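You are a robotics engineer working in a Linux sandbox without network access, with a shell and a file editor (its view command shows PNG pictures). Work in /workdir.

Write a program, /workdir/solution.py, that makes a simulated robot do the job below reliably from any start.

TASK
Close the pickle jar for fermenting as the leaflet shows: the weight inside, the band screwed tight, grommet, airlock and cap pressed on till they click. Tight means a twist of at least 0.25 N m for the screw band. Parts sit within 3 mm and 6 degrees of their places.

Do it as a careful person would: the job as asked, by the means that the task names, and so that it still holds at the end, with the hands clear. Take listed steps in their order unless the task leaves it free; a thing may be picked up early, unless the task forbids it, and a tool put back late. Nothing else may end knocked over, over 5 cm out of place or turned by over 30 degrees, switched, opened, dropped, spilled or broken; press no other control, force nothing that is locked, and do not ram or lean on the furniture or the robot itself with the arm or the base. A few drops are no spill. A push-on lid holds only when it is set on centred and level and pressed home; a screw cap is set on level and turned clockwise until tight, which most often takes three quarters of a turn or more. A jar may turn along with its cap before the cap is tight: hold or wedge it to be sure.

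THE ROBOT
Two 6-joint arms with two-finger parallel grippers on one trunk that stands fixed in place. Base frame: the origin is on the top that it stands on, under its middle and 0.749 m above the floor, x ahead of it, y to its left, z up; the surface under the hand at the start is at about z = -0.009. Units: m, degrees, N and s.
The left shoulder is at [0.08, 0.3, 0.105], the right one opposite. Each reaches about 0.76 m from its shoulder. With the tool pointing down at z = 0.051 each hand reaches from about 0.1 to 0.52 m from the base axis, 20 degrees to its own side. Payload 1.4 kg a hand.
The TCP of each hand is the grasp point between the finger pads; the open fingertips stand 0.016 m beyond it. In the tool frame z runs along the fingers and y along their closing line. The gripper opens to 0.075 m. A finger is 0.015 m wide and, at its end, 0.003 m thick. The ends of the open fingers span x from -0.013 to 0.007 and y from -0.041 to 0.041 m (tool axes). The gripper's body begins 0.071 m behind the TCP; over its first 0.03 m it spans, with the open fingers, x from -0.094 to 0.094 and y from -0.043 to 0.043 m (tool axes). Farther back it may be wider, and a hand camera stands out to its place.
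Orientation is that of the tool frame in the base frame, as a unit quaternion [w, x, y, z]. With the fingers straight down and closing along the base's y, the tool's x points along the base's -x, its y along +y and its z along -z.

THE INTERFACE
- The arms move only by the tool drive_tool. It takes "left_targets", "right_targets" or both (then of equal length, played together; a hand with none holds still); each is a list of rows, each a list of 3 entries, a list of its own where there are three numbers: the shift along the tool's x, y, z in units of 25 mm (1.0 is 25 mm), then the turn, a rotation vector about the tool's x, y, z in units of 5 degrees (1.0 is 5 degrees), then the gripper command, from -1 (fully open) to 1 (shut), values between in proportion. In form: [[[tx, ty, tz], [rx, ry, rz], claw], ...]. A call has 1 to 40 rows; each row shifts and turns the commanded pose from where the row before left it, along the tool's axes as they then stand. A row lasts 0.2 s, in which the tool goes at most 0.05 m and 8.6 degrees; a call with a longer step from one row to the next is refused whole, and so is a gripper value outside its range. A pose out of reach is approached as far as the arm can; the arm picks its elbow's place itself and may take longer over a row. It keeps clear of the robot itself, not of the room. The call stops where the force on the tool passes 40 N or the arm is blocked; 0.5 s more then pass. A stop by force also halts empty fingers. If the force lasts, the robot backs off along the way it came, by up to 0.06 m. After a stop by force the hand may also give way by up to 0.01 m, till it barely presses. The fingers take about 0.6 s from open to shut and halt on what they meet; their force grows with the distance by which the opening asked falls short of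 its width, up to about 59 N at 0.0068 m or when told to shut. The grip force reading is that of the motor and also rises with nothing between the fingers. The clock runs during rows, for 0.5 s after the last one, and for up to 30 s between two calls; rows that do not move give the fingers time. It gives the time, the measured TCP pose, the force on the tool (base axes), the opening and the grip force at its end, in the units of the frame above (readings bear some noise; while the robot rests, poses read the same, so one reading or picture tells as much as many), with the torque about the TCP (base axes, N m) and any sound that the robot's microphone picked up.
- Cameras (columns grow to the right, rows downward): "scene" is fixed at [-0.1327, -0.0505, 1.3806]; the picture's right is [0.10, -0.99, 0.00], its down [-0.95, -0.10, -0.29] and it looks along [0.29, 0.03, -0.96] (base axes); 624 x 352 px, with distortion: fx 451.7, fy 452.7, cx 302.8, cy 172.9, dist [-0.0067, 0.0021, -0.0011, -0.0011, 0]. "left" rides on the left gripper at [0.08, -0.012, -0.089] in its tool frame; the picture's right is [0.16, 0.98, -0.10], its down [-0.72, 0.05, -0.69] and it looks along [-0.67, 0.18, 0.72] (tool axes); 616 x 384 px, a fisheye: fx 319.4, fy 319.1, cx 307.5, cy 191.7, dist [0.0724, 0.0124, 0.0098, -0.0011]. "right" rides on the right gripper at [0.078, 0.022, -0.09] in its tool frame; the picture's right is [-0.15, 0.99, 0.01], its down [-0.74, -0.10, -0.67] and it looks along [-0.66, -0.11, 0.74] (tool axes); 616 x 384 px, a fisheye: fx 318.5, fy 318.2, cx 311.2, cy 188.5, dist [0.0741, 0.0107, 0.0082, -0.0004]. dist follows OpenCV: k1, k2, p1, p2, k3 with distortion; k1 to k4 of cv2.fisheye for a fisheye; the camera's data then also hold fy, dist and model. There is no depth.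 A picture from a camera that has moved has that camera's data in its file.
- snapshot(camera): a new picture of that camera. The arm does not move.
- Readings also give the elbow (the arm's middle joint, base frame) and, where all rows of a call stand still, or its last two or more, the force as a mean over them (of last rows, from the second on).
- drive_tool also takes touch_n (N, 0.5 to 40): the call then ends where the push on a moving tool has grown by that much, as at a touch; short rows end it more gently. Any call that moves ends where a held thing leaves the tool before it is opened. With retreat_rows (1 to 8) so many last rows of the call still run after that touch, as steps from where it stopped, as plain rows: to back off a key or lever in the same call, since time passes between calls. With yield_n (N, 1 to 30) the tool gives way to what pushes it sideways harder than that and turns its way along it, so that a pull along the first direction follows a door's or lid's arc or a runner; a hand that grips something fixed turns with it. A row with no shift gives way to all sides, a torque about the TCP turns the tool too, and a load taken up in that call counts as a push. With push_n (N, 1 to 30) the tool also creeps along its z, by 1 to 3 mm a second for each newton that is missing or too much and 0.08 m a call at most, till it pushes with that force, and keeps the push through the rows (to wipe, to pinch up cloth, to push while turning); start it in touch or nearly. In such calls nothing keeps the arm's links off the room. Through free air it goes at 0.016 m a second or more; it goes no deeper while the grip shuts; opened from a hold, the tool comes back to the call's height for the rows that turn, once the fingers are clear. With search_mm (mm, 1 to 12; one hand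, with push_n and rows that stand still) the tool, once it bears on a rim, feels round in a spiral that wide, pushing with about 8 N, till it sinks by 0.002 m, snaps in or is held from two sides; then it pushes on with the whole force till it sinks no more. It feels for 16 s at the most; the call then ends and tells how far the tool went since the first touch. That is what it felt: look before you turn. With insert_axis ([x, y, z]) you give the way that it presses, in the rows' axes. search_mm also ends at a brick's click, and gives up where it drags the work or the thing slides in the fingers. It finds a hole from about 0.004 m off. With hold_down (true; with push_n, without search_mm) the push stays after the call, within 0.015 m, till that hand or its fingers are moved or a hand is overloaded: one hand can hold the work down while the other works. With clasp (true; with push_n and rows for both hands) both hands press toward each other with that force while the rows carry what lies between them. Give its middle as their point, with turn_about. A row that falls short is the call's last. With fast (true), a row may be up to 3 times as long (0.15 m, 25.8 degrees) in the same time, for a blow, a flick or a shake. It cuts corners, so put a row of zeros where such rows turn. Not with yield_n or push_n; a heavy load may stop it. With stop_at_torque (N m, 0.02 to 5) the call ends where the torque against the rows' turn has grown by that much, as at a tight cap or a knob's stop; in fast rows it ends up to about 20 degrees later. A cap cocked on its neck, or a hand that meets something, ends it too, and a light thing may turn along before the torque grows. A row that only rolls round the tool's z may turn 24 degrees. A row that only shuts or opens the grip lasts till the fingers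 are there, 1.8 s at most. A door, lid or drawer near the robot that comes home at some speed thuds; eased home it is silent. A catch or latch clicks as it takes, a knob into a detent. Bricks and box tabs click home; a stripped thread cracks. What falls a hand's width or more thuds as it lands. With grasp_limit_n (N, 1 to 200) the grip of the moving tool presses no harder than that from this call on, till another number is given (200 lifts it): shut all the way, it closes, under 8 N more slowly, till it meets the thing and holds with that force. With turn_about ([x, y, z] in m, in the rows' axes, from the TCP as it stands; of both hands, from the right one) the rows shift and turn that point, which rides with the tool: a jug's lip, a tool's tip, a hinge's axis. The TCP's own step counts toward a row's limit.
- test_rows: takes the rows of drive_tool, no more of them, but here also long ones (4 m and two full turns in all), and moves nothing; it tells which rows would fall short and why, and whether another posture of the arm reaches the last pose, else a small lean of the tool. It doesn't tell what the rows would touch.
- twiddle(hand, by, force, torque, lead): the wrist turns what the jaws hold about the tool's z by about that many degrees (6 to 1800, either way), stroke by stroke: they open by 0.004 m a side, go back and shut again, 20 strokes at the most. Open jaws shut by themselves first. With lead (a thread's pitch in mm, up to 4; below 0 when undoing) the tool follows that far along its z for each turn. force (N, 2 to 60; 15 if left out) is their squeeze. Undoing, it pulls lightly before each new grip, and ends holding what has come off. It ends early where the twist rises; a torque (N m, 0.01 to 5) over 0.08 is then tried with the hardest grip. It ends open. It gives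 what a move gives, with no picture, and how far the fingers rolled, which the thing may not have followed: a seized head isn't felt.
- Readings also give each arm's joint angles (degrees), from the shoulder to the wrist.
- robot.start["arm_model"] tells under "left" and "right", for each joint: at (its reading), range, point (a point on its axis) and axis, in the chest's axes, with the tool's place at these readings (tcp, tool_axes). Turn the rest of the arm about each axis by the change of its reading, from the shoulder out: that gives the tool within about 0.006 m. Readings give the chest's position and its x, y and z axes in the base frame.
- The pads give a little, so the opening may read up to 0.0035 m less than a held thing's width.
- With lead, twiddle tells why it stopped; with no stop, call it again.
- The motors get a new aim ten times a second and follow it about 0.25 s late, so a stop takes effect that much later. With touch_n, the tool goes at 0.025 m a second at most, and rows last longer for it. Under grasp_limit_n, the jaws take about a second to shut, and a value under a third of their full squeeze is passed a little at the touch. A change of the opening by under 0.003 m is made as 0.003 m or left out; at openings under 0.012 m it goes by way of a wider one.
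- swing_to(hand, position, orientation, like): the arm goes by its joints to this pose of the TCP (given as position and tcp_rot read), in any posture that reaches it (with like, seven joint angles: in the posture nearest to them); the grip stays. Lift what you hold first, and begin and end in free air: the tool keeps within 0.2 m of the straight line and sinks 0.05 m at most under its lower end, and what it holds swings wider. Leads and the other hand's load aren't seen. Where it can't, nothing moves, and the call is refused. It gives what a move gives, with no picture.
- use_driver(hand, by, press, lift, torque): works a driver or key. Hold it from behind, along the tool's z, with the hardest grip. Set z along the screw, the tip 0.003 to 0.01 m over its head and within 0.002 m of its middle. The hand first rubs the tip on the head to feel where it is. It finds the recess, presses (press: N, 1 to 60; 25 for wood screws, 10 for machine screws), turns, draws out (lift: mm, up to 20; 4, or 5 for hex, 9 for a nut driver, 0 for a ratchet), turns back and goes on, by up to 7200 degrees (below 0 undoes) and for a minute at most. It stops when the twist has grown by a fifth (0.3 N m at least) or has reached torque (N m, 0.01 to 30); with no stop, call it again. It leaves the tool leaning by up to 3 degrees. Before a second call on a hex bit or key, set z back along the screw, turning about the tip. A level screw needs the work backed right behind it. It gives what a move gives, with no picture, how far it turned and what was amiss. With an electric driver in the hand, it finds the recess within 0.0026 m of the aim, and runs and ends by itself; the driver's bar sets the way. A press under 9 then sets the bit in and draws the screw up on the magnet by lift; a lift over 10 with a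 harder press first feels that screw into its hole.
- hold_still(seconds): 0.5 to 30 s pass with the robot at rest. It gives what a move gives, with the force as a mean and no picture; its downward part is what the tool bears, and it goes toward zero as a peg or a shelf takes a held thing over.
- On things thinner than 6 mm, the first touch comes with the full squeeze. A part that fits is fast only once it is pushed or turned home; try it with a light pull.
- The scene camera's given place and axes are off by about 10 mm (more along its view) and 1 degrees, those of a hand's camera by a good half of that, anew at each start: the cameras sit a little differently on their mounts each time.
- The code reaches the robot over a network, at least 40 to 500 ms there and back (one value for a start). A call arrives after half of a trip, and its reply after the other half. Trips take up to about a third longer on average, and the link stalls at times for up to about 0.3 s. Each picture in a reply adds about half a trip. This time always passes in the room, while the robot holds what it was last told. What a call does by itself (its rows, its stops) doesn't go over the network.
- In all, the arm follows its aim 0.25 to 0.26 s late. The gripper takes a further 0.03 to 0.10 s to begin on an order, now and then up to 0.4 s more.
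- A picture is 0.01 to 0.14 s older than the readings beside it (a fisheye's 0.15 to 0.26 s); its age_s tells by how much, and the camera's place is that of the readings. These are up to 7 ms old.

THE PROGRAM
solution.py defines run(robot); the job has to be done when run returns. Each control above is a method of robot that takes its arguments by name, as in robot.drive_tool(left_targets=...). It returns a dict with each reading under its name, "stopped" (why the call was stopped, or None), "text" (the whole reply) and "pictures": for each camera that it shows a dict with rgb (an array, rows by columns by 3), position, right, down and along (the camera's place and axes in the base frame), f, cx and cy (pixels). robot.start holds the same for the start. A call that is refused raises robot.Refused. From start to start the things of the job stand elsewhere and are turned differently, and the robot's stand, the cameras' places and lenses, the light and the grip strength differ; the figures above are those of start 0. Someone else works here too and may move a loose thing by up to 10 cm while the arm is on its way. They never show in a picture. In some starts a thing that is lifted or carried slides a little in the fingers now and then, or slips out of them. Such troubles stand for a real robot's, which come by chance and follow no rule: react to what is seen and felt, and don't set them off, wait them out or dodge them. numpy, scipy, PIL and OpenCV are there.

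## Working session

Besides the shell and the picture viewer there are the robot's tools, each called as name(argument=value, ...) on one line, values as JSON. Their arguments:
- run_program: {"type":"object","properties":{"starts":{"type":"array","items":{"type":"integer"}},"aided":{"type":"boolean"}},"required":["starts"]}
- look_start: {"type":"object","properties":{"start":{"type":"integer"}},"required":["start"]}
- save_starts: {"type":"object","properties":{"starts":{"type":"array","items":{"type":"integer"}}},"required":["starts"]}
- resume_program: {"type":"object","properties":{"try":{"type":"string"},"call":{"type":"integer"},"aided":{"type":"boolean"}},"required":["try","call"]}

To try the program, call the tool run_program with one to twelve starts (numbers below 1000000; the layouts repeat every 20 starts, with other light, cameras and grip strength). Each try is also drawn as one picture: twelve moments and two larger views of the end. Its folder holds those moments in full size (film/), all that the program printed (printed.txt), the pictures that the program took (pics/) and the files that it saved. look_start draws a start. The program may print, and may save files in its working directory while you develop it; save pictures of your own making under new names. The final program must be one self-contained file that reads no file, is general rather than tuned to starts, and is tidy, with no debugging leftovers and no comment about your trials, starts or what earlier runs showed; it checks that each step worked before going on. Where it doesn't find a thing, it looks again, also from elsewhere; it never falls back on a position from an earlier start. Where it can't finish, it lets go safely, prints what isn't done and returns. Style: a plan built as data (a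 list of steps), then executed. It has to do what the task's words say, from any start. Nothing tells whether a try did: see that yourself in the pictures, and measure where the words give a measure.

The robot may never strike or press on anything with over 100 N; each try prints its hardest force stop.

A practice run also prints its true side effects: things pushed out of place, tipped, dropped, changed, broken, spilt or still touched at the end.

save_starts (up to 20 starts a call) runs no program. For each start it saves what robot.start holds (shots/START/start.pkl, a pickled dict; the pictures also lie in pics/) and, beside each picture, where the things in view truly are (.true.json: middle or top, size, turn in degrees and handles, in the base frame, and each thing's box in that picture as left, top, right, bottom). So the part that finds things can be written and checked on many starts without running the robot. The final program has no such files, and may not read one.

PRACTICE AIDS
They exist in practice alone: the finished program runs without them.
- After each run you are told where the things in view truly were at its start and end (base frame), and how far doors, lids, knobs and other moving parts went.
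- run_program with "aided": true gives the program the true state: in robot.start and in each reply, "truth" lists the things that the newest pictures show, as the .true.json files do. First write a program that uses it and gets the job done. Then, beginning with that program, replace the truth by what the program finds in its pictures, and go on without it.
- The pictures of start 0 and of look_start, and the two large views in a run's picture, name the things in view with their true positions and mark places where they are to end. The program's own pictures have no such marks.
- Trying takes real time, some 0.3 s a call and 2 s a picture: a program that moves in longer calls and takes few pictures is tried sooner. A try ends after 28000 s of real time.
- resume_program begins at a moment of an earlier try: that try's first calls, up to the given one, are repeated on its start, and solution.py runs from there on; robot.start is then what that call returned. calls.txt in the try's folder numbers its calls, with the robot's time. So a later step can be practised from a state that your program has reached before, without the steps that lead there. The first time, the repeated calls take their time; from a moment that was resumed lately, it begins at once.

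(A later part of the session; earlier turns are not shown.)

```bash
cd /workdir && ls && wc -l src/*.py && cat build.sh && cat src/s7_hands.py
```

```text
build.sh
dev
final_029.py
final_035.py
pics
runs
shots
solution.py
src
src_016
src_018
src_020
src_022
src_024
src_027
src_028
src_029
src_035
start0
v
   163 src/s1_geom.py
   386 src/s2_vision.py
   201 src/s3_calib.py
   301 src/s4_world.py
   248 src/s5_arm.py
   199 src/s6_cell.py
   338 src/s7_hands.py
   428 src/s8_job.py
  2264 total
#!/bin/sh
cd /workdir; cat src/s[0-9]_*.py > solution.py; [ "$1" = final ] || cat dev/debug.py $1 >> solution.py; python -c "import ast;ast.parse(open('solution.py').read())"; wc -l solution.py


# ---------------------------------------------------------------- taking and setting down

LIGHT_GRIP, FIRM_GRIP = 8, 50  # newtons
HEAVY = 6  # newtons: less than the jar weighs, and more than any other part seems to
TIPPED = 7 * DEG  # a part that seems to lean less than this stands level
AWKWARD, HOPELESS = 16, 40  # the costs of a poor grip, and of a part that cannot be gripped at all
FINE_REACH = 0.44  # how far from its base an arm can fit a part finely
STEEP = 42 * DEG  # the greatest pitch of the hand at which it can press a part down
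LEAST_ROOM = 1.5 * MM  # the gap that a grip should leave round the hand


def crowding(room, least=LEAST_ROOM):
    """The cost of leaving little room round the hand."""
    return np.where(room < least, np.inf, 300 * np.maximum(0, 0.012 - room))


def stretching(joints, bend=52 * DEG):
    """The cost of an elbow that is bent by less than an angle, so that the hand cannot be placed finely."""
    return 7 * np.maximum(0, joints[:, 2] + bend)


class Handler(Workcell):
    """Picks parts up however they lie, and sets them down."""

    def __init__(self, robot):
        super().__init__(robot)
        self.failed_grips, self.least_room = [], LEAST_ROOM

    @contextmanager
    def trying(self, tool):
        """Remembers a grip if what is done with it fails, so that another one is tried next."""
        self.failed_grips.append(tool)
        yield
        self.failed_grips.pop()

    def pitch_costs(self, arm, part, foot):
        """Pitches of the hand from a part's axis, and their costs, if its foot has to be held at a given place.

        With no such place, they tell how hard it will be to stand the part upright.
        """
        if foot is None:
            pitches = np.arange(-145, 170, 5)
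            return pitches * DEG, abs(pitches - 10) / 12 + np.interp(abs(pitches), (50, 70, 135, 170), (0, 9, 9, 17))
        pitches = np.arange(10, 68 if part is AIRLOCK else 40, 2) * DEG
        axes = hand_axes(arm.bearing_to(foot), pitches)
        joints = arm.model.joints(Pose(foot + part.grip.height * UP - apply(axes, PINCH), axes))
        usable = arm.model.slack(joints) > 6 * DEG
        overreach = max(0, norm((foot - arm.model.linkage.base) * FLAT) - FINE_REACH) * (part not in (JAR, AIRLOCK))
        return pitches[usable], (8 * pitches + stretching(joints, 36 * DEG))[usable] + 150 * overreach

    def choose_grip(self, arm, part, foot, near=0.0):
        """The cost of the best grip on a part, and its tool pose. near is the cost of moving the joints."""
        pose, grip = self.world.poses[part], part.grip
        pitches, costs = self.pitch_costs(arm, part, foot)
        if not len(pitches):
            return np.inf, None
        axes = frame(pose.axis) @ hand_axes(*grid(YAWS, pitches).T)
        slant = np.minimum(abs(axes[:, 2, 1]) * grip.opening / 2, (3 + 3 * norm(pose.axis * FLAT) ** 2) * MM)
        pinch, lowest = pose.at(grip.height), pose.to_world(part.shape.hull)[:, 2].min() + 2 * MM + PINCH_HEIGHT + slant
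        tools = Pose(pinch - apply(axes, PINCH + arm.sign * grip.offset * LEFT), axes)
        tools = tools.shifted(along(np.maximum(0, lowest - pinch[2]), UP))
        from_above = (axes[:, 2, 2] < -0.6) & (axes[:, 2, 0] < (0.42 if grip.offset else 0.65))
        costs = np.where(from_above, np.tile(costs, len(YAWS)) + 150 * slant + 20 * axes[:, 2, 1] ** 4, np.inf)
        for failed in self.failed_grips:
            costs += 3 * (norm(tools.place - failed.place) < 0.04) * (abs(axes[..., 1] @ failed.axes[:, 1]) > 0.92)
        ignore = [part, JAR] if self.world.on_jar(pinch) else [part]

        def rate(poses, joints):
            backed = arm.model.joints(poses.shifted(-0.025 * poses.axis))
            room = np.minimum(*(self.room(arm, each, grip.opening, ignore, low=True, alone=True)
                                for each in (joints, backed)))
            return crowding(room, self.least_room) + stretching(joints) + near * abs(joints - arm.joints).sum(1)

        index, cost = self.best_posture(arm, tools, costs, rate)
        return cost + 4 * abs(norm((pose.place - arm.model.linkage.base) * FLAT) - 0.3), tools[index]

    def grip_cost(self, part, foot):
        return min(HOPELESS, *(self.choose_grip(arm.unloaded(), part, foot)[0] for arm in self.arms))

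    def fetch_cost(self, part, foot):
        """How hard it is to get a part into a good grip, at once or by way of setting it down elsewhere."""
        cost = self.grip_cost(part, foot)
        return cost if cost < 7 else min(cost, 5 + self.grip_cost(part, None))

    def examine(self, arm, part):
        """Looks at a part from close by and notes how it lies. Tells whether it stands level on the ground."""
        world, view = self.world, self.look(arm)
        known = world.poses.pop(part)
        guesses = world.ways_to_rest(part, known.at(part.shape.middle)) + [known]
        pose = world.right_way_round([view], part, world.match([view], part, guesses, 0.014, 0.7), 2 * known.axis)
        if pose.support < 2 * part.proof:
            pose = best_of([pose, world.search([view], part)])
        if not world.note(part, pose):
            raise Setback(f'the {part.name} is not where it was')
        middle = pose.at(part.shape.middle)
        level = world.ways_to_rest(part, middle * FLAT)[0]
        if angle_between(pose.axis, UP) > TIPPED or abs(level.place - pose.place)[2] > 6 * MM:
            return False
        foot = middle - part.shape.middle * UP
        world.poses[part] = Pose(foot, np.eye(3), doubt=depth_doubt(view, part.shape, middle))
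        self.weigh_height(part, level.place[2], 1.5 * MM)
        return True

    def weigh_height(self, part, height, doubt):
        """Corrects where a picture showed a part to be by what else is known of the height of its foot."""
        pose = self.world.poses[part]
        pose.place = blend([(pose.place, pose.doubt), (pose.place * FLAT + height * UP, scatter(UP, doubt, 0.1))])

    def standoff(self, arm, part, tool):
        """A posture a little behind a grip, or above that if there is no room, from which to look at the part."""
        backed = tool.shifted(-0.025 * tool.axis)
        options = np.clip([arm.model.joints(arm.within_reach(backed.shifted(0.02 * way)))
                           for way in (-tool.axis, UP, 0)], *arm.model.limits)
        return options[np.minimum(self.room(arm, options, ignore=[part], alone=True), 0.01).argmax()]

    def grasp(self, part, foot=None, leeway=HOPELESS - AWKWARD):
        """Grips a part so that its foot can be held at a given place, and returns the arm.

        Returns None if that is worse by more than leeway than setting the part down elsewhere first.
        """
        for _ in range(4):
            offers = {arm: self.choose_grip(arm, part, foot) for arm in self.arms}
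            arm = min(offers, key=lambda each: offers[each][0])
            cost, planned = offers[arm]
            if cost > min(AWKWARD, self.fetch_cost(part, foot)) + leeway:
                return None
            self.make_way(arm, arm.model.joints(planned))
            arm.opening = part.grip.opening
            with self.trying(planned):
                self.travel(arm, self.standoff(arm, part, planned))
            level = self.examine(arm, part)
            cost, tool = self.choose_grip(arm, part, foot, near=2)
            change = tool.seen_from(planned)
            if np.isfinite(cost) and norm(change.place) < 0.02 and norm(turn_vector(change.axes)) < 20 * DEG:
                with self.trying(tool):
                    self.close_on(arm, part, tool, level)
                self.least_room = LEAST_ROOM
                return arm
        raise Setback(f'the pictures do not agree on how the {part.name} lies')

    def close_on(self, arm, part, tool, level):
        """Brings the open fingers from close by to a tool pose, and shuts them on the part."""
        grip = part.grip
        arm.settle(tool.shifted(-0.008 * tool.axis), 1.5 * MM)
        if level and part not in (JAR, WEIGHT, AIRLOCK) and self.can_touch_ground(arm, part, tool):
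            tool = self.feel_ground(arm, part, tool)
        else:
            arm.move(tool, pace=4 * MM)
            if arm.force[2] > 9 and arm.height_over(tool) < 4 * MM:
                tool = tool.shifted((arm.height_over(tool) + MM) * UP)
        for _ in range(3):
            arm.settle(tool, MM, pace=4 * MM)
            arm.set_fingers(0.0, LIGHT_GRIP)
            if arm.height_over(tool) < 1.5 * MM:
                break
            arm.set_fingers(grip.opening)
        hold = self.world.poses[part].seen_from(arm.tool)
        arm.set_fingers(0.0, grip.force)
        if not 0.5 * grip.width < arm.width < grip.width + 0.01:
            raise Setback(f'the fingers did not close on the {part.name}')
        del self.world.poses[part]
        centring = (arm.sign * grip.offset - hold.at(grip.tip)[1]) * LEFT
        arm.load, arm.hold = part, Pose(hold.place + centring, frame(hold.axis))

    def take(self, part, *terms):
        """Grasps a part on the given terms and lifts it. Returns the arm, or None."""
        arm = self.grasp(part, *terms)
        if arm:
            with self.trying(arm.tool):
                self.lift(arm)
            self.check_hold(arm, self.look(arm), lengthwise=0.5 * MM, across=3 * MM)
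        return arm

    def lift(self, arm):
        """Raises a hand clear of what is under it. A part that brings the jar along is put back and let go."""
        tool, part = arm.tool, arm.load
        arm.move(tool.shifted(0.014 * UP), pace=5 * MM)
        if part and arm.force[2] < -HEAVY and self.world.on_jar(arm.held.place):
            arm.move(tool, pace=3 * MM)
            self.let_go(arm, tool)
            raise Setback(f'the {part.name} is fast on the jar')
        arm.move(tool.shifted(0.032 * UP))

    def can_touch_ground(self, arm, part, tool):
        lowered = arm.model.joints(tool.shifted(-part.grip.tip * UP))
        return -0.65 < tool.axes[2, 0] < 0.45 and self.room(arm, lowered[None], ignore=[part], low=True) > MM

    def feel_ground(self, arm, part, tool):
        """Touches the ground beside a part with the open fingers, and corrects its place and the grip by that."""
        pose = self.world.poses[part]
        error, before = arm.lower(tool.shifted(-part.grip.tip * UP), 4, 5 * MM), pose.place
        if error > max(5 * MM, part.grip.tip):
            raise Setback(f'the fingers did not come down beside the {part.name}')
        if abs(error) < 5 * MM:
            self.weigh_height(part, before[2] + error, 0.2 * MM)
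        return tool.shifted(pose.place - before)

    def check_hold(self, arm, view, lengthwise=1.5 * MM, across=0.6 * MM, proof=0.0):
        """Sees how the part sits between the fingers, given how sure its place along and across its axis is."""
        part, tool, held = arm.load, arm.tool, arm.held
        if arm.width < 0.8 * part.grip.width:
            return
        swings = turn(grid(spread(12, 12) if part.grip.offset else [0], spread(40, 4), [0]) * DEG)
        guesses = [held] + [tool.carrying(arm.hold.turned(each, PINCH)) for each in swings]
        tip = part.grip.tip
        seen = sight(view, part.shape, guesses, 7 * MM, part.grip.play, tip)
        if seen.support > max(proof, part.proof):
            slide = seen.at(tip) - held.at(tip)
            doubt, prior = seen.doubt[:3, :3], scatter(held.axis, lengthwise, across)
            if slide @ np.linalg.solve(doubt + prior, slide) > 5:
                prior += scatter(tool.axes[:, 1], 0.0, 4 * MM)
            arm.hold = seen.shifted(blend([(np.zeros(3), doubt), (-slide, prior)])).seen_from(tool)

    def let_go(self, arm, target, pushing=False):
        """Eases off unless told to keep pushing, opens the fingers and lifts the hand. Notes where the part is."""
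        part, rest = arm.load, target.shifted(arm.height_over(target) * UP) if pushing else arm.ease_off(target)
        self.world.poses[part], arm.load = arm.held, None
        arm.set_fingers(part.grip.width + 0.009)
        arm.move(rest.shifted(0.016 * UP), pace=6 * MM)
        arm.move(rest.shifted(0.016 * UP - 0.03 * rest.axis))

    def holding_at(self, arm, pose):
        """The tool pose, facing away from the arm's base, that holds its load at a pose."""
        tool = Pose(pose.place, frame(pose.axis)).carrying(upright(np.zeros(3)).seen_from(arm.hold))
        yaw = arm.bearing_to(pose.place) + np.pi / 2 - bearing(tool.axes[:, 1])
        return tool.turned(about(pose.axis, yaw), pose.place)

    def spot_costs(self, part, spots, arms):
        """How bad places are for standing a part: crowded, on the board's edge, near the mast or out of best reach."""
        world = self.world
        spots = spots * FLAT + along(world.ground(spots), UP)
        room = world.room(spots[..., None, :] + along([0.04, 0.11], UP), np.array([0, 0.04]), [part], low=True)
        reach = np.max([abs(norm(spots - arm.model.linkage.base) - 0.37) for arm in arms], 0)
        return (reach + 0.8 * np.maximum(0, part.shape.radius + 0.065 - room) + (room < part.shape.radius + 0.022)
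                + (abs(world.beyond_board(spots)) < part.shape.radius + 8 * MM) + np.maximum(0, 0.25 - spots[..., 0]))

    def free_spots(self, part, arms, count):
        chart = Chart(0.01, np.array([[0.21, -0.3], [0.45, 0.31]]))
        return [spot + self.world.ground(spot) * UP
                for spot, _ in chart.peaks(-self.spot_costs(part, chart.points, arms), count, 0.035)]

    def regrip_cost(self, part, pose):
        """How hard it would be to go on with a part left at a pose: to the jar, or first to stand it up."""
        poses = self.world.poses
        ready = JAR in poses and (part is AIRLOCK or angle_between(pose.axis, UP) < TIPPED)
        poses[part] = pose
        cost = self.grip_cost(part, poses[JAR].at(part.seat + 0.02) if ready else None)
        del poses[part]
        return cost

    def way_down(self, arm, spot, drop, lying):
        """The cost of the best way to leave the held part at a spot, letting it fall by drop, and its tool pose."""
        part, outward = arm.load, heading(arm.bearing_to(spot))
        level, yaws = self.holding_at(arm, upright(spot)), about(UP, YAWS[::4 if lying else 2])
        if lying:
            onward = [self.regrip_cost(part, self.world.resting(part.shape, spot, axis)) for axis in yaws @ outward]
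            costs = {side * (90 * DEG + miss): np.roll(onward, len(yaws) // 2 * (side < 0)) + 10 * abs(miss)
                     for side in (1, -1) for miss in spread(20, 10) * DEG}
        else:
            onward = self.regrip_cost(part, upright(spot))
            costs = {tilt: np.full(len(yaws), onward + 14 * abs(tilt) / part.shape.toppling)
                     for tilt in spread(0.75 * part.shape.toppling, 5 * DEG)}
        tools = []
        for tipping in about(np.cross(UP, outward), list(costs)):
            rest = self.world.resting(part.shape, spot, tipping @ UP)
            tools.append(level.turned(tipping, spot).shifted(rest.place - spot + drop * UP).turned(yaws, spot))
        tools = Pose(np.vstack([tool.place for tool in tools]), np.vstack([tool.axes for tool in tools]))

        def rate(poses, joints):
            backed = arm.model.joints(poses.shifted(0.016 * UP - 0.03 * poses.axis))
            rooms = [self.room(arm, each, part.grip.opening, low=True, alone=True) for each in (joints, backed)]
            return crowding(np.minimum(*rooms)) + stretching(joints)

        index, cost = self.best_posture(arm, tools, np.concatenate(list(costs.values())), rate)
        return cost, tools[index]

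    def set_down(self, arm, spot=None):
        """Stands the held part on a free spot as nearly upright as the hand can hold it, or else lays it down."""
        part = arm.load
        spots = self.free_spots(part, [arm], 2) + self.free_spots(part, self.arms, 2) if spot is None else [spot]
        lyings = {AIRLOCK: [True], GROMMET: [False, True], FLOAT: [False, True]}.get(part, [False])
        for drop, lying in product([0] if part is JAR else [0, 0.02, 0.045, 0.07, 0.09, 0.11, 0.13], lyings):
            cost, target = min((self.way_down(arm, each, drop, lying) for each in spots), key=lambda way: way[0])
            if np.isfinite(cost):
                hover, force = (0.02, 10) if part is JAR else (8 * MM, 3)
                self.travel(arm, arm.model.joints(arm.within_reach(target.shifted((hover + 0.017) * UP))))
                arm.settle(target.shifted(hover * UP), 2 * MM)
                arm.lower(target, force, 6 * MM)
                return self.let_go(arm, target)
        self.leave(arm)
        raise Setback(f'there is no way to stand the {part.name} up')

    def free_hands(self, keep=None):
        """Sets down what the hands hold, except for one small part."""
        for arm in self.arms:
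            if arm.load is JAR or arm.load not in (None, keep):
                self.set_down(arm)

    def leave(self, arm):
        """Lowers the held part on to whatever is under it, and lets go."""
        target = arm.tool.shifted((self.world.table - arm.held.place[2]) * UP)
        arm.lower(target, 6, 6 * MM)
        self.let_go(arm, target)

    def rearrange(self, part):
        """Moves a part that cannot be gripped well as it lies, or else a neighbour that is in the way.

        Where neither can be done, tighter grips are allowed for the next attempt.
        """
        poses = self.world.poses
        gaps = {each: norm((pose.place - poses[part].place) * FLAT) for each, pose in poses.items()
                if each is part or each not in (AIRLOCK, JAR)}
        for each in sorted(gaps, key=gaps.get):
            arm = gaps[each] < 0.11 and self.take(each)
            if arm:
                with self.trying(arm.tool):
                    return self.set_down(arm)
        del poses[part]
        self.least_room = max(self.least_room - 3 * MM, -PADDING)
        raise Setback(f'there is no way to grip the {part.name}')

    def fetch(self, part, foot):
        """Gets a part into a hand, in a grip in which its foot can be brought to a place. Returns the arm."""
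        for arm in self.arms:
            tool = arm.load is part and self.holding_at(arm, upright(foot))
            if tool and arm.slack(tool) > 2 * DEG and angle_between(tool.axis, -UP) < STEEP:
                return arm
        self.free_hands()
        if part not in self.world.poses:
            self.find(part)
        for leeway in (0, 3, 6, 12):
            arm = self.take(part, foot, leeway)
            if arm:
                return arm
            self.rearrange(part)
        raise Setback(f'there is no good grip on the {part.name}')
```

```bash
cd /workdir && cat src/s8_job.py
```

```text
# ---------------------------------------------------------------- the skills of the job

THREAD_LEAD = 3.8 * MM / (2 * np.pi)
TIGHT = 0.33  # newton metres: the twist that is asked for, and a margin for the wrist's friction
PRESS = 30  # newtons


class Job(Handler):
    """The steps of closing the jar. Each one ends by checking its result, and raises a Setback if that is wrong."""

    def station_cost(self, spot):
        """How awkward the rest of the job is if the jar stands at a spot."""
        poses = self.world.poses
        jar, poses[JAR] = poses[JAR], upright(spot)
        grips = [self.fetch_cost(step.part, spot + step.clearance * UP)
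                 for step in PLAN if step.part in poses and step.part is not JAR]
        poses[JAR] = jar
        return sum(grips) + 40 * self.spot_costs(JAR, spot, self.arms)

    def station_jar(self, _=None, leeway=1.6):
        """Sees to it that the jar stands level and clear of other things, where both arms can work on it."""
        if JAR not in self.world.poses:
            self.find(JAR)
        jar = self.world.poses[JAR]
        spots = self.free_spots(JAR, self.arms, 8)
        here, *there = (self.station_cost(spot) for spot in [jar.place] + spots)
        if AIRLOCK not in self.world.fitted and (here > min(there) + leeway or angle_between(jar.axis, UP) > TIPPED):
            spot = spots[np.argmin(there)]
            arm = self.fetch(JAR, spot + 0.03 * UP)
            self.set_down(arm, spot)
            if not self.examine(arm, JAR):
                raise Setback('the jar does not stand level')
        self.place_jar(self.world.poses[JAR].at(JAR.shape.middle))

    def hemmed_in(self, step):
        """Tells whether a step's part lies on the table where it cannot be gripped."""
        loose = step.part in self.world.poses and not self.world.lies_on_jar(step.part)
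        return loose and self.fetch_cost(step.part, self.world.poses[JAR].at(step.clearance)) >= HOPELESS

    def place_jar(self, point):
        self.world.poses[JAR] = self.world.standing(point)

    def sight_seat(self, arm, reach):
        """Where a hand's own camera shows the jar's top to be, as measured from the held part, and how sure that is."""
        world, view = self.world, self.look(arm)
        shape, jar, loose = world.seat_shape(), world.poses[JAR], arm.load in (LID, BAND)
        self.check_hold(arm, view)
        view = view.without(*arm.held.to_world(arm.load.shape.wedges))
        seat = sight(view, shape, [jar], reach, 0.3 * DEG, shape.height)
        strayed = loose and norm((seat.place - jar.place) * FLAT) > 5 * MM and not world.shows_jar(view, seat)
        if strayed or seat.support < world.seat_proof():
            del world.poses[JAR]
            raise (Undone if loose else Setback)('the top of the jar is not where it was')
        return [(seat.at(shape.height), seat.doubt[:3, :3] + depth_doubt(view, arm.load.shape, arm.held.place))]

    def sight_gap(self, arm):
        """The same from the other hand's camera, which sees how far the part is from the first one."""
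        part, shape, jar = arm.load, self.world.seat_shape(), self.world.poses[JAR]
        view, hand, held = self.look(self.other(arm)), hand_bodies(arm.tool, arm.width), arm.held
        seat = sight(view.without(*hand, held.to_world(part.shape.hull)), shape, [jar], 8 * MM, 0.3 * DEG, shape.height)
        view.eye = view.eye + jar.at(shape.height) - seat.at(shape.height)
        slides = along(spread(7, 1.5) * MM, unit(held.place - arm.model.camera_on(arm.tool).place))
        guesses = [held] + [held.shifted(slide) for slide in slides]
        seen = sight(view.without(*hand), part.shape, guesses, 3 * MM, 2 * part.grip.play, 0.0)
        if seat.support < self.world.seat_proof() or seen.support < 0.8 * part.proof:
            return []
        return [(jar.at(shape.height) + held.place - seen.place, (seat.doubt + seen.doubt)[:3, :3])]

    def over_seat(self, arm, height):
        return self.holding_at(arm, upright(self.world.poses[JAR].at(arm.load.seat + height)))

    def present(self, step):
        """Fetches a step's part and holds it level and centred just over its seat. Returns the arm."""
        part, world = step.part, self.world
        if JAR not in world.poses or self.hemmed_in(step):
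            self.station_jar(leeway=8)
        arm = self.fetch(part, world.poses[JAR].at(step.clearance))
        self.travel(arm, arm.model.joints(arm.within_reach(self.over_seat(arm, step.entry + 0.025))))
        self.place_jar(blend(self.sight_seat(arm, 0.015)))
        top = world.poses[JAR].at(world.seat_shape().height)
        sightings = [(top, scatter(UP, 1.5 * MM, 3 * MM))]
        arm.move(self.over_seat(arm, step.entry + 0.014))
        watched = self.watch(self.other(arm), world.poses[JAR].at(part.seat + step.entry), beside=arm)
        for _ in range(3):
            arm.settle(self.over_seat(arm, step.entry + 8 * MM), MM)
            sightings += self.sight_seat(arm, 7 * MM) + (self.sight_gap(arm) if watched else [])
            self.place_jar(blend(sightings))
            if norm((arm.held.place - world.poses[JAR].place) * FLAT) < 1.5 * MM:
                break
        arm.hold = arm.held.shifted((top - blend(sightings)) * UP).seen_from(arm.tool)
        return arm

    def views_of_top(self, part):
        """Yields a view of a part's seat from each hand, with the jar's pose as that view shows it."""
        jar, height = self.world.poses[JAR], part.seat + part.shape.height
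        whole = self.world.seat_shape(*[part] * (part is not FLOAT))
        for arm in sorted(self.arms, key=lambda each: norm(each.tool.place - jar.at(height))):
            if self.watch(arm, jar.at(height)):
                view = self.look(arm)
                yield view, sight(view, whole, [jar], 0.014, 0.3 * DEG, height)

    def inspect(self, part):
        """Tells by both hands' cameras whether a part sits in its place on the jar, and notes where it is."""
        world, jar = self.world, self.world.poses[JAR]
        layer, below = stack([part]), world.seat_shape()
        layer, below = (Turned(layer.sections + below.sections, shape.rims, shape.walls) for shape in (layer, below))
        middle, gaps, tilts, on_rim = part.seat + part.shape.middle, [], [], part not in (RING, LID)
        for view, whole in self.views_of_top(part):
            on_rim = on_rim or world.shows_jar(view, whole, part)
            guesses = [whole.turned(swing(UP, axis), whole.at(middle)) for axis in inclined((0, 7, 14), 45)]
            seen = sight(view, layer, guesses, 5 * MM, 3 * DEG, middle)
            seat = fit([view], below, upright(seen.at(middle) - middle * UP), 2 * MM, 0.4 * DEG, pivot=middle)
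            if seen.support > 0.7 * part.proof and part.likeness([view], seen.shifted(part.seat * seen.axis)) > 0.1:
                gaps.append((seen.at(middle) - seat.at(middle), (seen.doubt + seat.doubt)[:3, :3]))
                tilts.append((np.cross(UP, seen.axis), seen.doubt[3:, 3:]))
        if not gaps:
            return False
        seated = upright(jar.at(part.seat))
        world.poses[part] = seated.turned(turn(blend(tilts)), jar.at(middle)).shifted(blend(gaps))
        return on_rim and norm(blend(gaps)) < 3 * MM and norm(blend(tilts)) < (10 if part is WEIGHT else 4) * DEG

    def glimpse(self, part):
        """Tells whether a part shows through the mouth of what it was dropped into, without standing out of it."""
        shares = [[part.likeness([view], jar.shifted((part.seat + rise) * UP)) for rise in (0, 0.02)]
                  for view, jar in self.views_of_top(part)]
        inside, above = np.max(shares + [[0, 0]], 0)
        return inside > 0.04 and above < 0.35

    def accept(self, part):
        self.world.poses.pop(part, None)
        self.world.fitted.append(part)

    def reconsider(self, part):
        """Takes a part that was accepted as merely lying on the jar."""
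        if JAR not in self.world.poses:
            self.station_jar(leeway=8)
        self.world.fitted.remove(part)
        self.world.poses[part] = upright(self.world.poses[JAR].at(part.seat))

    def check_level(self, arm):
        """Makes sure that what the held part bears on has not tipped it in the fingers."""
        self.check_hold(arm, self.look(arm), proof=0.38)
        if angle_between(arm.held.axis, UP) > 12 * DEG:
            raise Setback(f'the {arm.load.name} has tipped in the fingers')

    def seek(self, arm, step, doubtful=False):
        """Lowers the held part into its seat; where it bears on the rim, tries the next likeliest place.

        If doubtful, only a rim that was felt counts, and not its expected height. Returns the pose that was aimed for.
        """
        centred, rim = self.over_seat(arm, step.release), step.entry - step.release
        offsets, snaps = grid(spread(6, 0.3), spread(3, 0.3), [0]) * MM, self.link.snaps
        odds = np.exp(-norm(offsets / [1.5 * MM, 0.7 * MM, 1]))
        offsets, heights, tried = offsets @ about(UP, -arm.bearing_to(centred.place)), [], []

        def tap(offset):
            target, clear = centred.shifted(offset), max([rim, *heights]) + 3 * MM
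            if heights:
                arm.move(arm.tool.shifted((clear - arm.height_over(target)) * UP))
            arm.settle(target.shifted(clear * UP), 0.5 * MM)
            heights.append(arm.lower(target, 5, MM))
            tried.append((arm.tool.place - centred.place) * FLAT)

        for _ in range(8 if doubtful else 14):
            tap(offsets[odds.argmax()])
            odds *= 1 - 0.95 * np.exp(-(norm(offsets - tried[-1]) / (1.1 * MM)) ** 4)
            sunk = max([-np.inf if doubtful else rim, *heights]) - max(2.5 * MM, 0.45 * rim)
            if self.link.snaps == snaps and heights[-1] >= sunk > min(heights):
                tap(tried[np.argmin(heights)])
            if self.link.snaps > snaps or heights[-1] < sunk:
                if self.link.snaps == snaps:
                    self.check_level(arm)
                return centred.shifted(tried[-1])
        if doubtful:
            return self.seek(arm, step)
        raise Setback(f'the {step.part.name} does not go in')

    def lay_in(self, step):
        self.put_in(step, self.inspect)

    def drop_in(self, step):
        self.put_in(step, self.glimpse)

    def put_in(self, step, in_place):
        part = step.part
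        if part in self.world.fitted:
            self.reconsider(part)
        if not (self.world.lies_on_jar(part) and in_place(part)):
            arm = self.present(step)
            self.let_go(arm, self.seek(arm, step))
            if not in_place(part):
                raise Setback(f'the {part.name} is not in its place')
        self.accept(part)

    def press_in(self, step):
        """Presses a part on till it clicks, and again while that has shaken one of the push fits loose."""
        part = step.part
        if part not in self.world.fitted:
            if not (self.world.lies_on_jar(part) and self.link.clicks >= step.clicks):
                self.snap_on(step)
            self.accept(part)
        for _ in range(3):
            if self.link.clicks < step.clicks:
                self.press_again(part)
        if self.link.clicks < step.clicks:
            raise Setback('a push fit has come loose')

    def snap_on(self, step):
        part, arm = step.part, self.present(step)
        snaps = self.link.snaps
        try:
            target = self.press_held(arm, step)
        except Setback:
            if self.link.snaps == snaps or not arm.load:
                raise
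            target = arm.tool
        self.let_go(arm, target, pushing=part is not GROMMET)
        if self.link.snaps == snaps and part is not AIRLOCK:
            self.push_home(arm, part, target)
        if self.link.snaps == snaps:
            raise Setback(f'the {part.name} did not click')

    def press_held(self, arm, step):
        """Finds the held part's seat and presses it in, if the hand is upright enough. Returns the pose aimed for."""
        snaps = self.link.snaps
        for doubtful in (False, True):
            target = self.seek(arm, step, doubtful)
            if self.link.snaps > snaps or angle_between(target.axis, -UP) > STEEP:
                break
            arm.set_fingers(0.0, FIRM_GRIP)
            if self.link.snaps == snaps:
                arm.lower(target, PRESS, 0.016)
            if self.link.snaps > snaps:
                break
            arm.ease_off(target)
            self.check_level(arm)
        return target

    def push_home(self, arm, part, target):
        """Presses with the fingertips on the top of a part that was let go at a pose."""
        top = target.shifted(self.world.poses[part].at(part.shape.height) - target.to_world(FINGERTIP))
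        arm.move(top.shifted(0.016 * UP))
        arm.set_fingers(0.45 * part.grip.width)
        arm.settle(top.shifted(8 * MM * UP), MM)
        arm.lower(top, PRESS, 0.018)
        arm.move(arm.ease_off(top).shifted(0.025 * UP))

    def press_again(self, part):
        """Grips the topmost part where it sits, and presses it down with all that is under it."""
        self.reconsider(part)
        try:
            arm = self.grasp(part, self.world.poses[part].place)
            if arm:
                target = arm.tool
                arm.set_fingers(0.0, FIRM_GRIP)
                arm.lower(target, PRESS, 0.016)
                self.let_go(arm, target, pushing=part is not GROMMET)
        finally:
            self.accept(part)

    def start_thread(self, step):
        """Sets the band level on the jar's thread, or grips it where it already sits so. Returns the arm and grip."""
        jar = self.world.poses.get(JAR)
        arm = self.world.lies_on_jar(BAND) and self.grasp(BAND, jar.at(step.clearance))
        if arm:
            rise = (arm.held.place - jar.at(BAND.seat))[2]
            if rise < (step.entry + step.release) / 2 and angle_between(arm.held.axis, UP) < 4 * DEG:
                return arm, arm.tool
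            self.lift(arm)
        arm = self.present(step)
        grip = self.seek(arm, step)
        self.park(self.other(arm))
        self.twist(arm, grip, -20 * DEG, 6)
        return arm, grip

    def screw_on(self, step):
        """Turns the band till it is tight. If it is then not down and level, turns it back off the thread."""
        arm, grip = self.start_thread(step)
        tight, strokes = False, 0
        while not tight and strokes < 14:
            grip, sweep = self.regrip_band(arm, grip, -1)
            strokes += 1
            if self.twist(arm, grip, sweep + 10 * DEG, 22, stop_at_torque=TIGHT) or arm.moment[2] > 0.7 * TIGHT:
                self.twist(arm, arm.ease_off(self.as_turned(arm, grip)), -10 * DEG, 27)
                tight = arm.moment[2] > TIGHT
        self.let_go(arm, self.as_turned(arm, grip))
        self.place_jar(self.world.poses[BAND].place)
        if tight and self.inspect(BAND):
            return self.accept(BAND)
        self.park(self.other(arm))
        self.travel(arm, arm.model.joints(arm.within_reach(grip.shifted(0.03 * UP))))
        for _ in range(min(strokes, 7) + 1):
            grip, sweep = self.regrip_band(arm, grip, 1)
            self.twist(arm, grip, sweep, 27 if tight else 8)
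            tight = False
        self.let_go(arm, self.as_turned(arm, grip))
        raise Setback('the band did not screw down tight and level')

    def as_turned(self, arm, grip):
        """A grip on the band, turned about the band's axis as far as the hand has got."""
        angle = bearing(arm.tool.axes[:, 1]) - bearing(grip.axes[:, 1])
        return grip.turned(about(UP, angle), grip.to_world(PINCH))

    def regrip_band(self, arm, grip, sense):
        """Takes the band anew, for as long a turn as the arm can make in a sense. Returns that grip and turn."""
        if arm.load:
            arm.ease_off(self.as_turned(arm, grip))
            self.world.poses[BAND], arm.load = upright(arm.held.place), None
        arm.set_fingers(FULL_OPENING)
        view, felt = self.look(arm), self.world.poses[BAND]
        seen = sight(view, BAND.shape, [felt], 6 * MM, 2 * DEG, BAND.grip.height)
        if seen.support < BAND.proof:
            raise Setback('the band is not where it was')
        centre = blend([(seen.at(BAND.grip.height), seen.doubt[:3, :3]), (felt.at(BAND.grip.height), np.eye(3) * 2e-6)])
        pitch = min([angle_between(grip.axis, -UP), *self.pitch_costs(arm, BAND, centre)[0]])
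        strokes = [self.stroke(arm, centre, pitch + more * DEG, sense) for more in (0, 3, 6, 10)]
        grip, sweep = max(strokes, key=lambda stroke: min(abs(stroke[1]), 98 * DEG))
        if abs(sweep) < 22 * DEG:
            raise Setback('there is no room to turn the band')
        arm.settle(grip, MM)
        arm.set_fingers(0.0, BAND.grip.force)
        del self.world.poses[BAND]
        arm.load, arm.hold = BAND, upright(centre - BAND.grip.height * UP).seen_from(grip)
        return grip, sweep

    def stroke(self, arm, centre, pitch, sense):
        """The first pose and the angle of the longest turn that a pitched hand can make about a point."""
        yaws = sense * spread(60, 5) * DEG
        axes = hand_axes(arm.bearing_to(centre) + yaws, pitch)
        tools = Pose(centre - apply(axes, PINCH), axes)
        room = self.room(arm, arm.model.joints(tools), FULL_OPENING, [JAR, BAND])
        usable = (arm.slack(tools) > 4 * DEG) & (room > 5 * MM)
        stretch = max(np.split(np.arange(len(yaws)), np.flatnonzero(~usable)), key=len)
        first = stretch[:2][-1]
        return tools[first], yaws[stretch[-1]] - yaws[first]

    def twist(self, arm, grip, angle, push, **options):
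        """Turns the held band, pressing the jar down so that it cannot turn along. Tells whether that was stopped."""
        depth, centre = 0.0, grip.to_world(PINCH)
        while arm.force[2] < push and depth < 0.03:
            depth += np.clip((push + 2 - arm.force[2]) / 3000, 1.5 * MM, 6 * MM)
            arm.move(grip.shifted(-depth * UP), push=min(push, 2000 * depth))
        aims = [arm.command(grip.turned(about(UP, each), centre).shifted((THREAD_LEAD * each - depth) * UP), push)
                for each in stepped(0, angle, int(abs(angle) / (3 * DEG)) + 1)]
        return arm.drive(aims + aims[-1:] * 2, **options)

    def recover(self):
        """Draws both hands back from whatever they were doing, and notes where a lost part will have landed."""
        for arm in self.arms:
            part, arm.dropped = arm.dropped, None
            if part and self.world.on_jar(arm.held.place):
                self.world.poses[part] = upright(self.world.poses[JAR].at(part.seat + 4 * MM))
            with suppress(Setback):
                if not arm.load and arm.opening < arm.width - 2 * MM:
                    arm.set_fingers(arm.width + 0.012)
                if self.world and self.room(arm, arm.joints[None]) < 0.01:
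                    self.lift(arm)

    def withdraw(self):
        """Sets down whatever is still held, if need be right where it is, and takes both hands clear."""
        for put_away, arm in product((self.set_down, self.set_down, self.leave), self.arms):
            try:
                if arm.load:
                    put_away(arm)
                self.park(arm)
            except Setback:
                self.recover()


# ---------------------------------------------------------------- the plan

@dataclass(frozen=True)
class Step:
    """entry and release are heights over the part's seat: where it clears what it goes into, and where it is let go.

    clicks is how many push fits have to be home at the end of the step.
    """
    words: str
    skill: object
    part: Part = None
    entry: float = 0.0
    release: float = 0.0
    clicks: int = 0

    @property
    def clearance(self):
        """How high over the jar's foot the hand must be able to hold the part's foot."""
        return self.part.seat + self.entry + 6 * MM


ATTEMPTS = 8
PLAN = [
    Step('look over the table', Job.survey),
    Step('stand the jar where both hands reach it', Job.station_jar, JAR),
    Step('lay the weight into the jar', Job.lay_in, WEIGHT, entry=0.026),
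    Step('lay the sealing ring on the rim', Job.lay_in, RING, entry=0.005, release=0.001),
    Step('lay the lid on the ring', Job.lay_in, LID, entry=0.006, release=0.001),
    Step('screw the band tight', Job.screw_on, BAND, entry=0.018, release=0.007),
    Step('press the grommet into the lid', Job.press_in, GROMMET, entry=0.006, clicks=1),
    Step('press the airlock into the grommet', Job.press_in, AIRLOCK, entry=0.013, clicks=2),
    Step('put the float into the airlock', Job.drop_in, FLOAT, entry=0.035, release=0.023),
    Step('press the cap on the airlock', Job.press_in, CAP, entry=0.009, clicks=3),
]


def carry_out(job, step):
    """Makes an attempt at a step. Returns how far that moves the plan on: by one step, not at all, or one step back."""
    try:
        job.free_hands(keep=step.part)
        step.skill(job, step)
        return 1
    except (Setback, LookupError, ValueError) as setback:
        print(f'Setback: {setback}.')
        job.recover()
        return -1 if isinstance(setback, Undone) else 0


def run(robot):
    job, done, setbacks = Job(robot), 0, [0] * len(PLAN)
    while done < len(PLAN) and setbacks[done] < ATTEMPTS:
        progress = carry_out(job, PLAN[done])
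        setbacks[done] += progress < 1
        done += progress
    job.withdraw()
    left = [step.words for step in PLAN[done:]]
    print('Not done: ' + '; '.join(left) if left else 'The jar is closed.')
```

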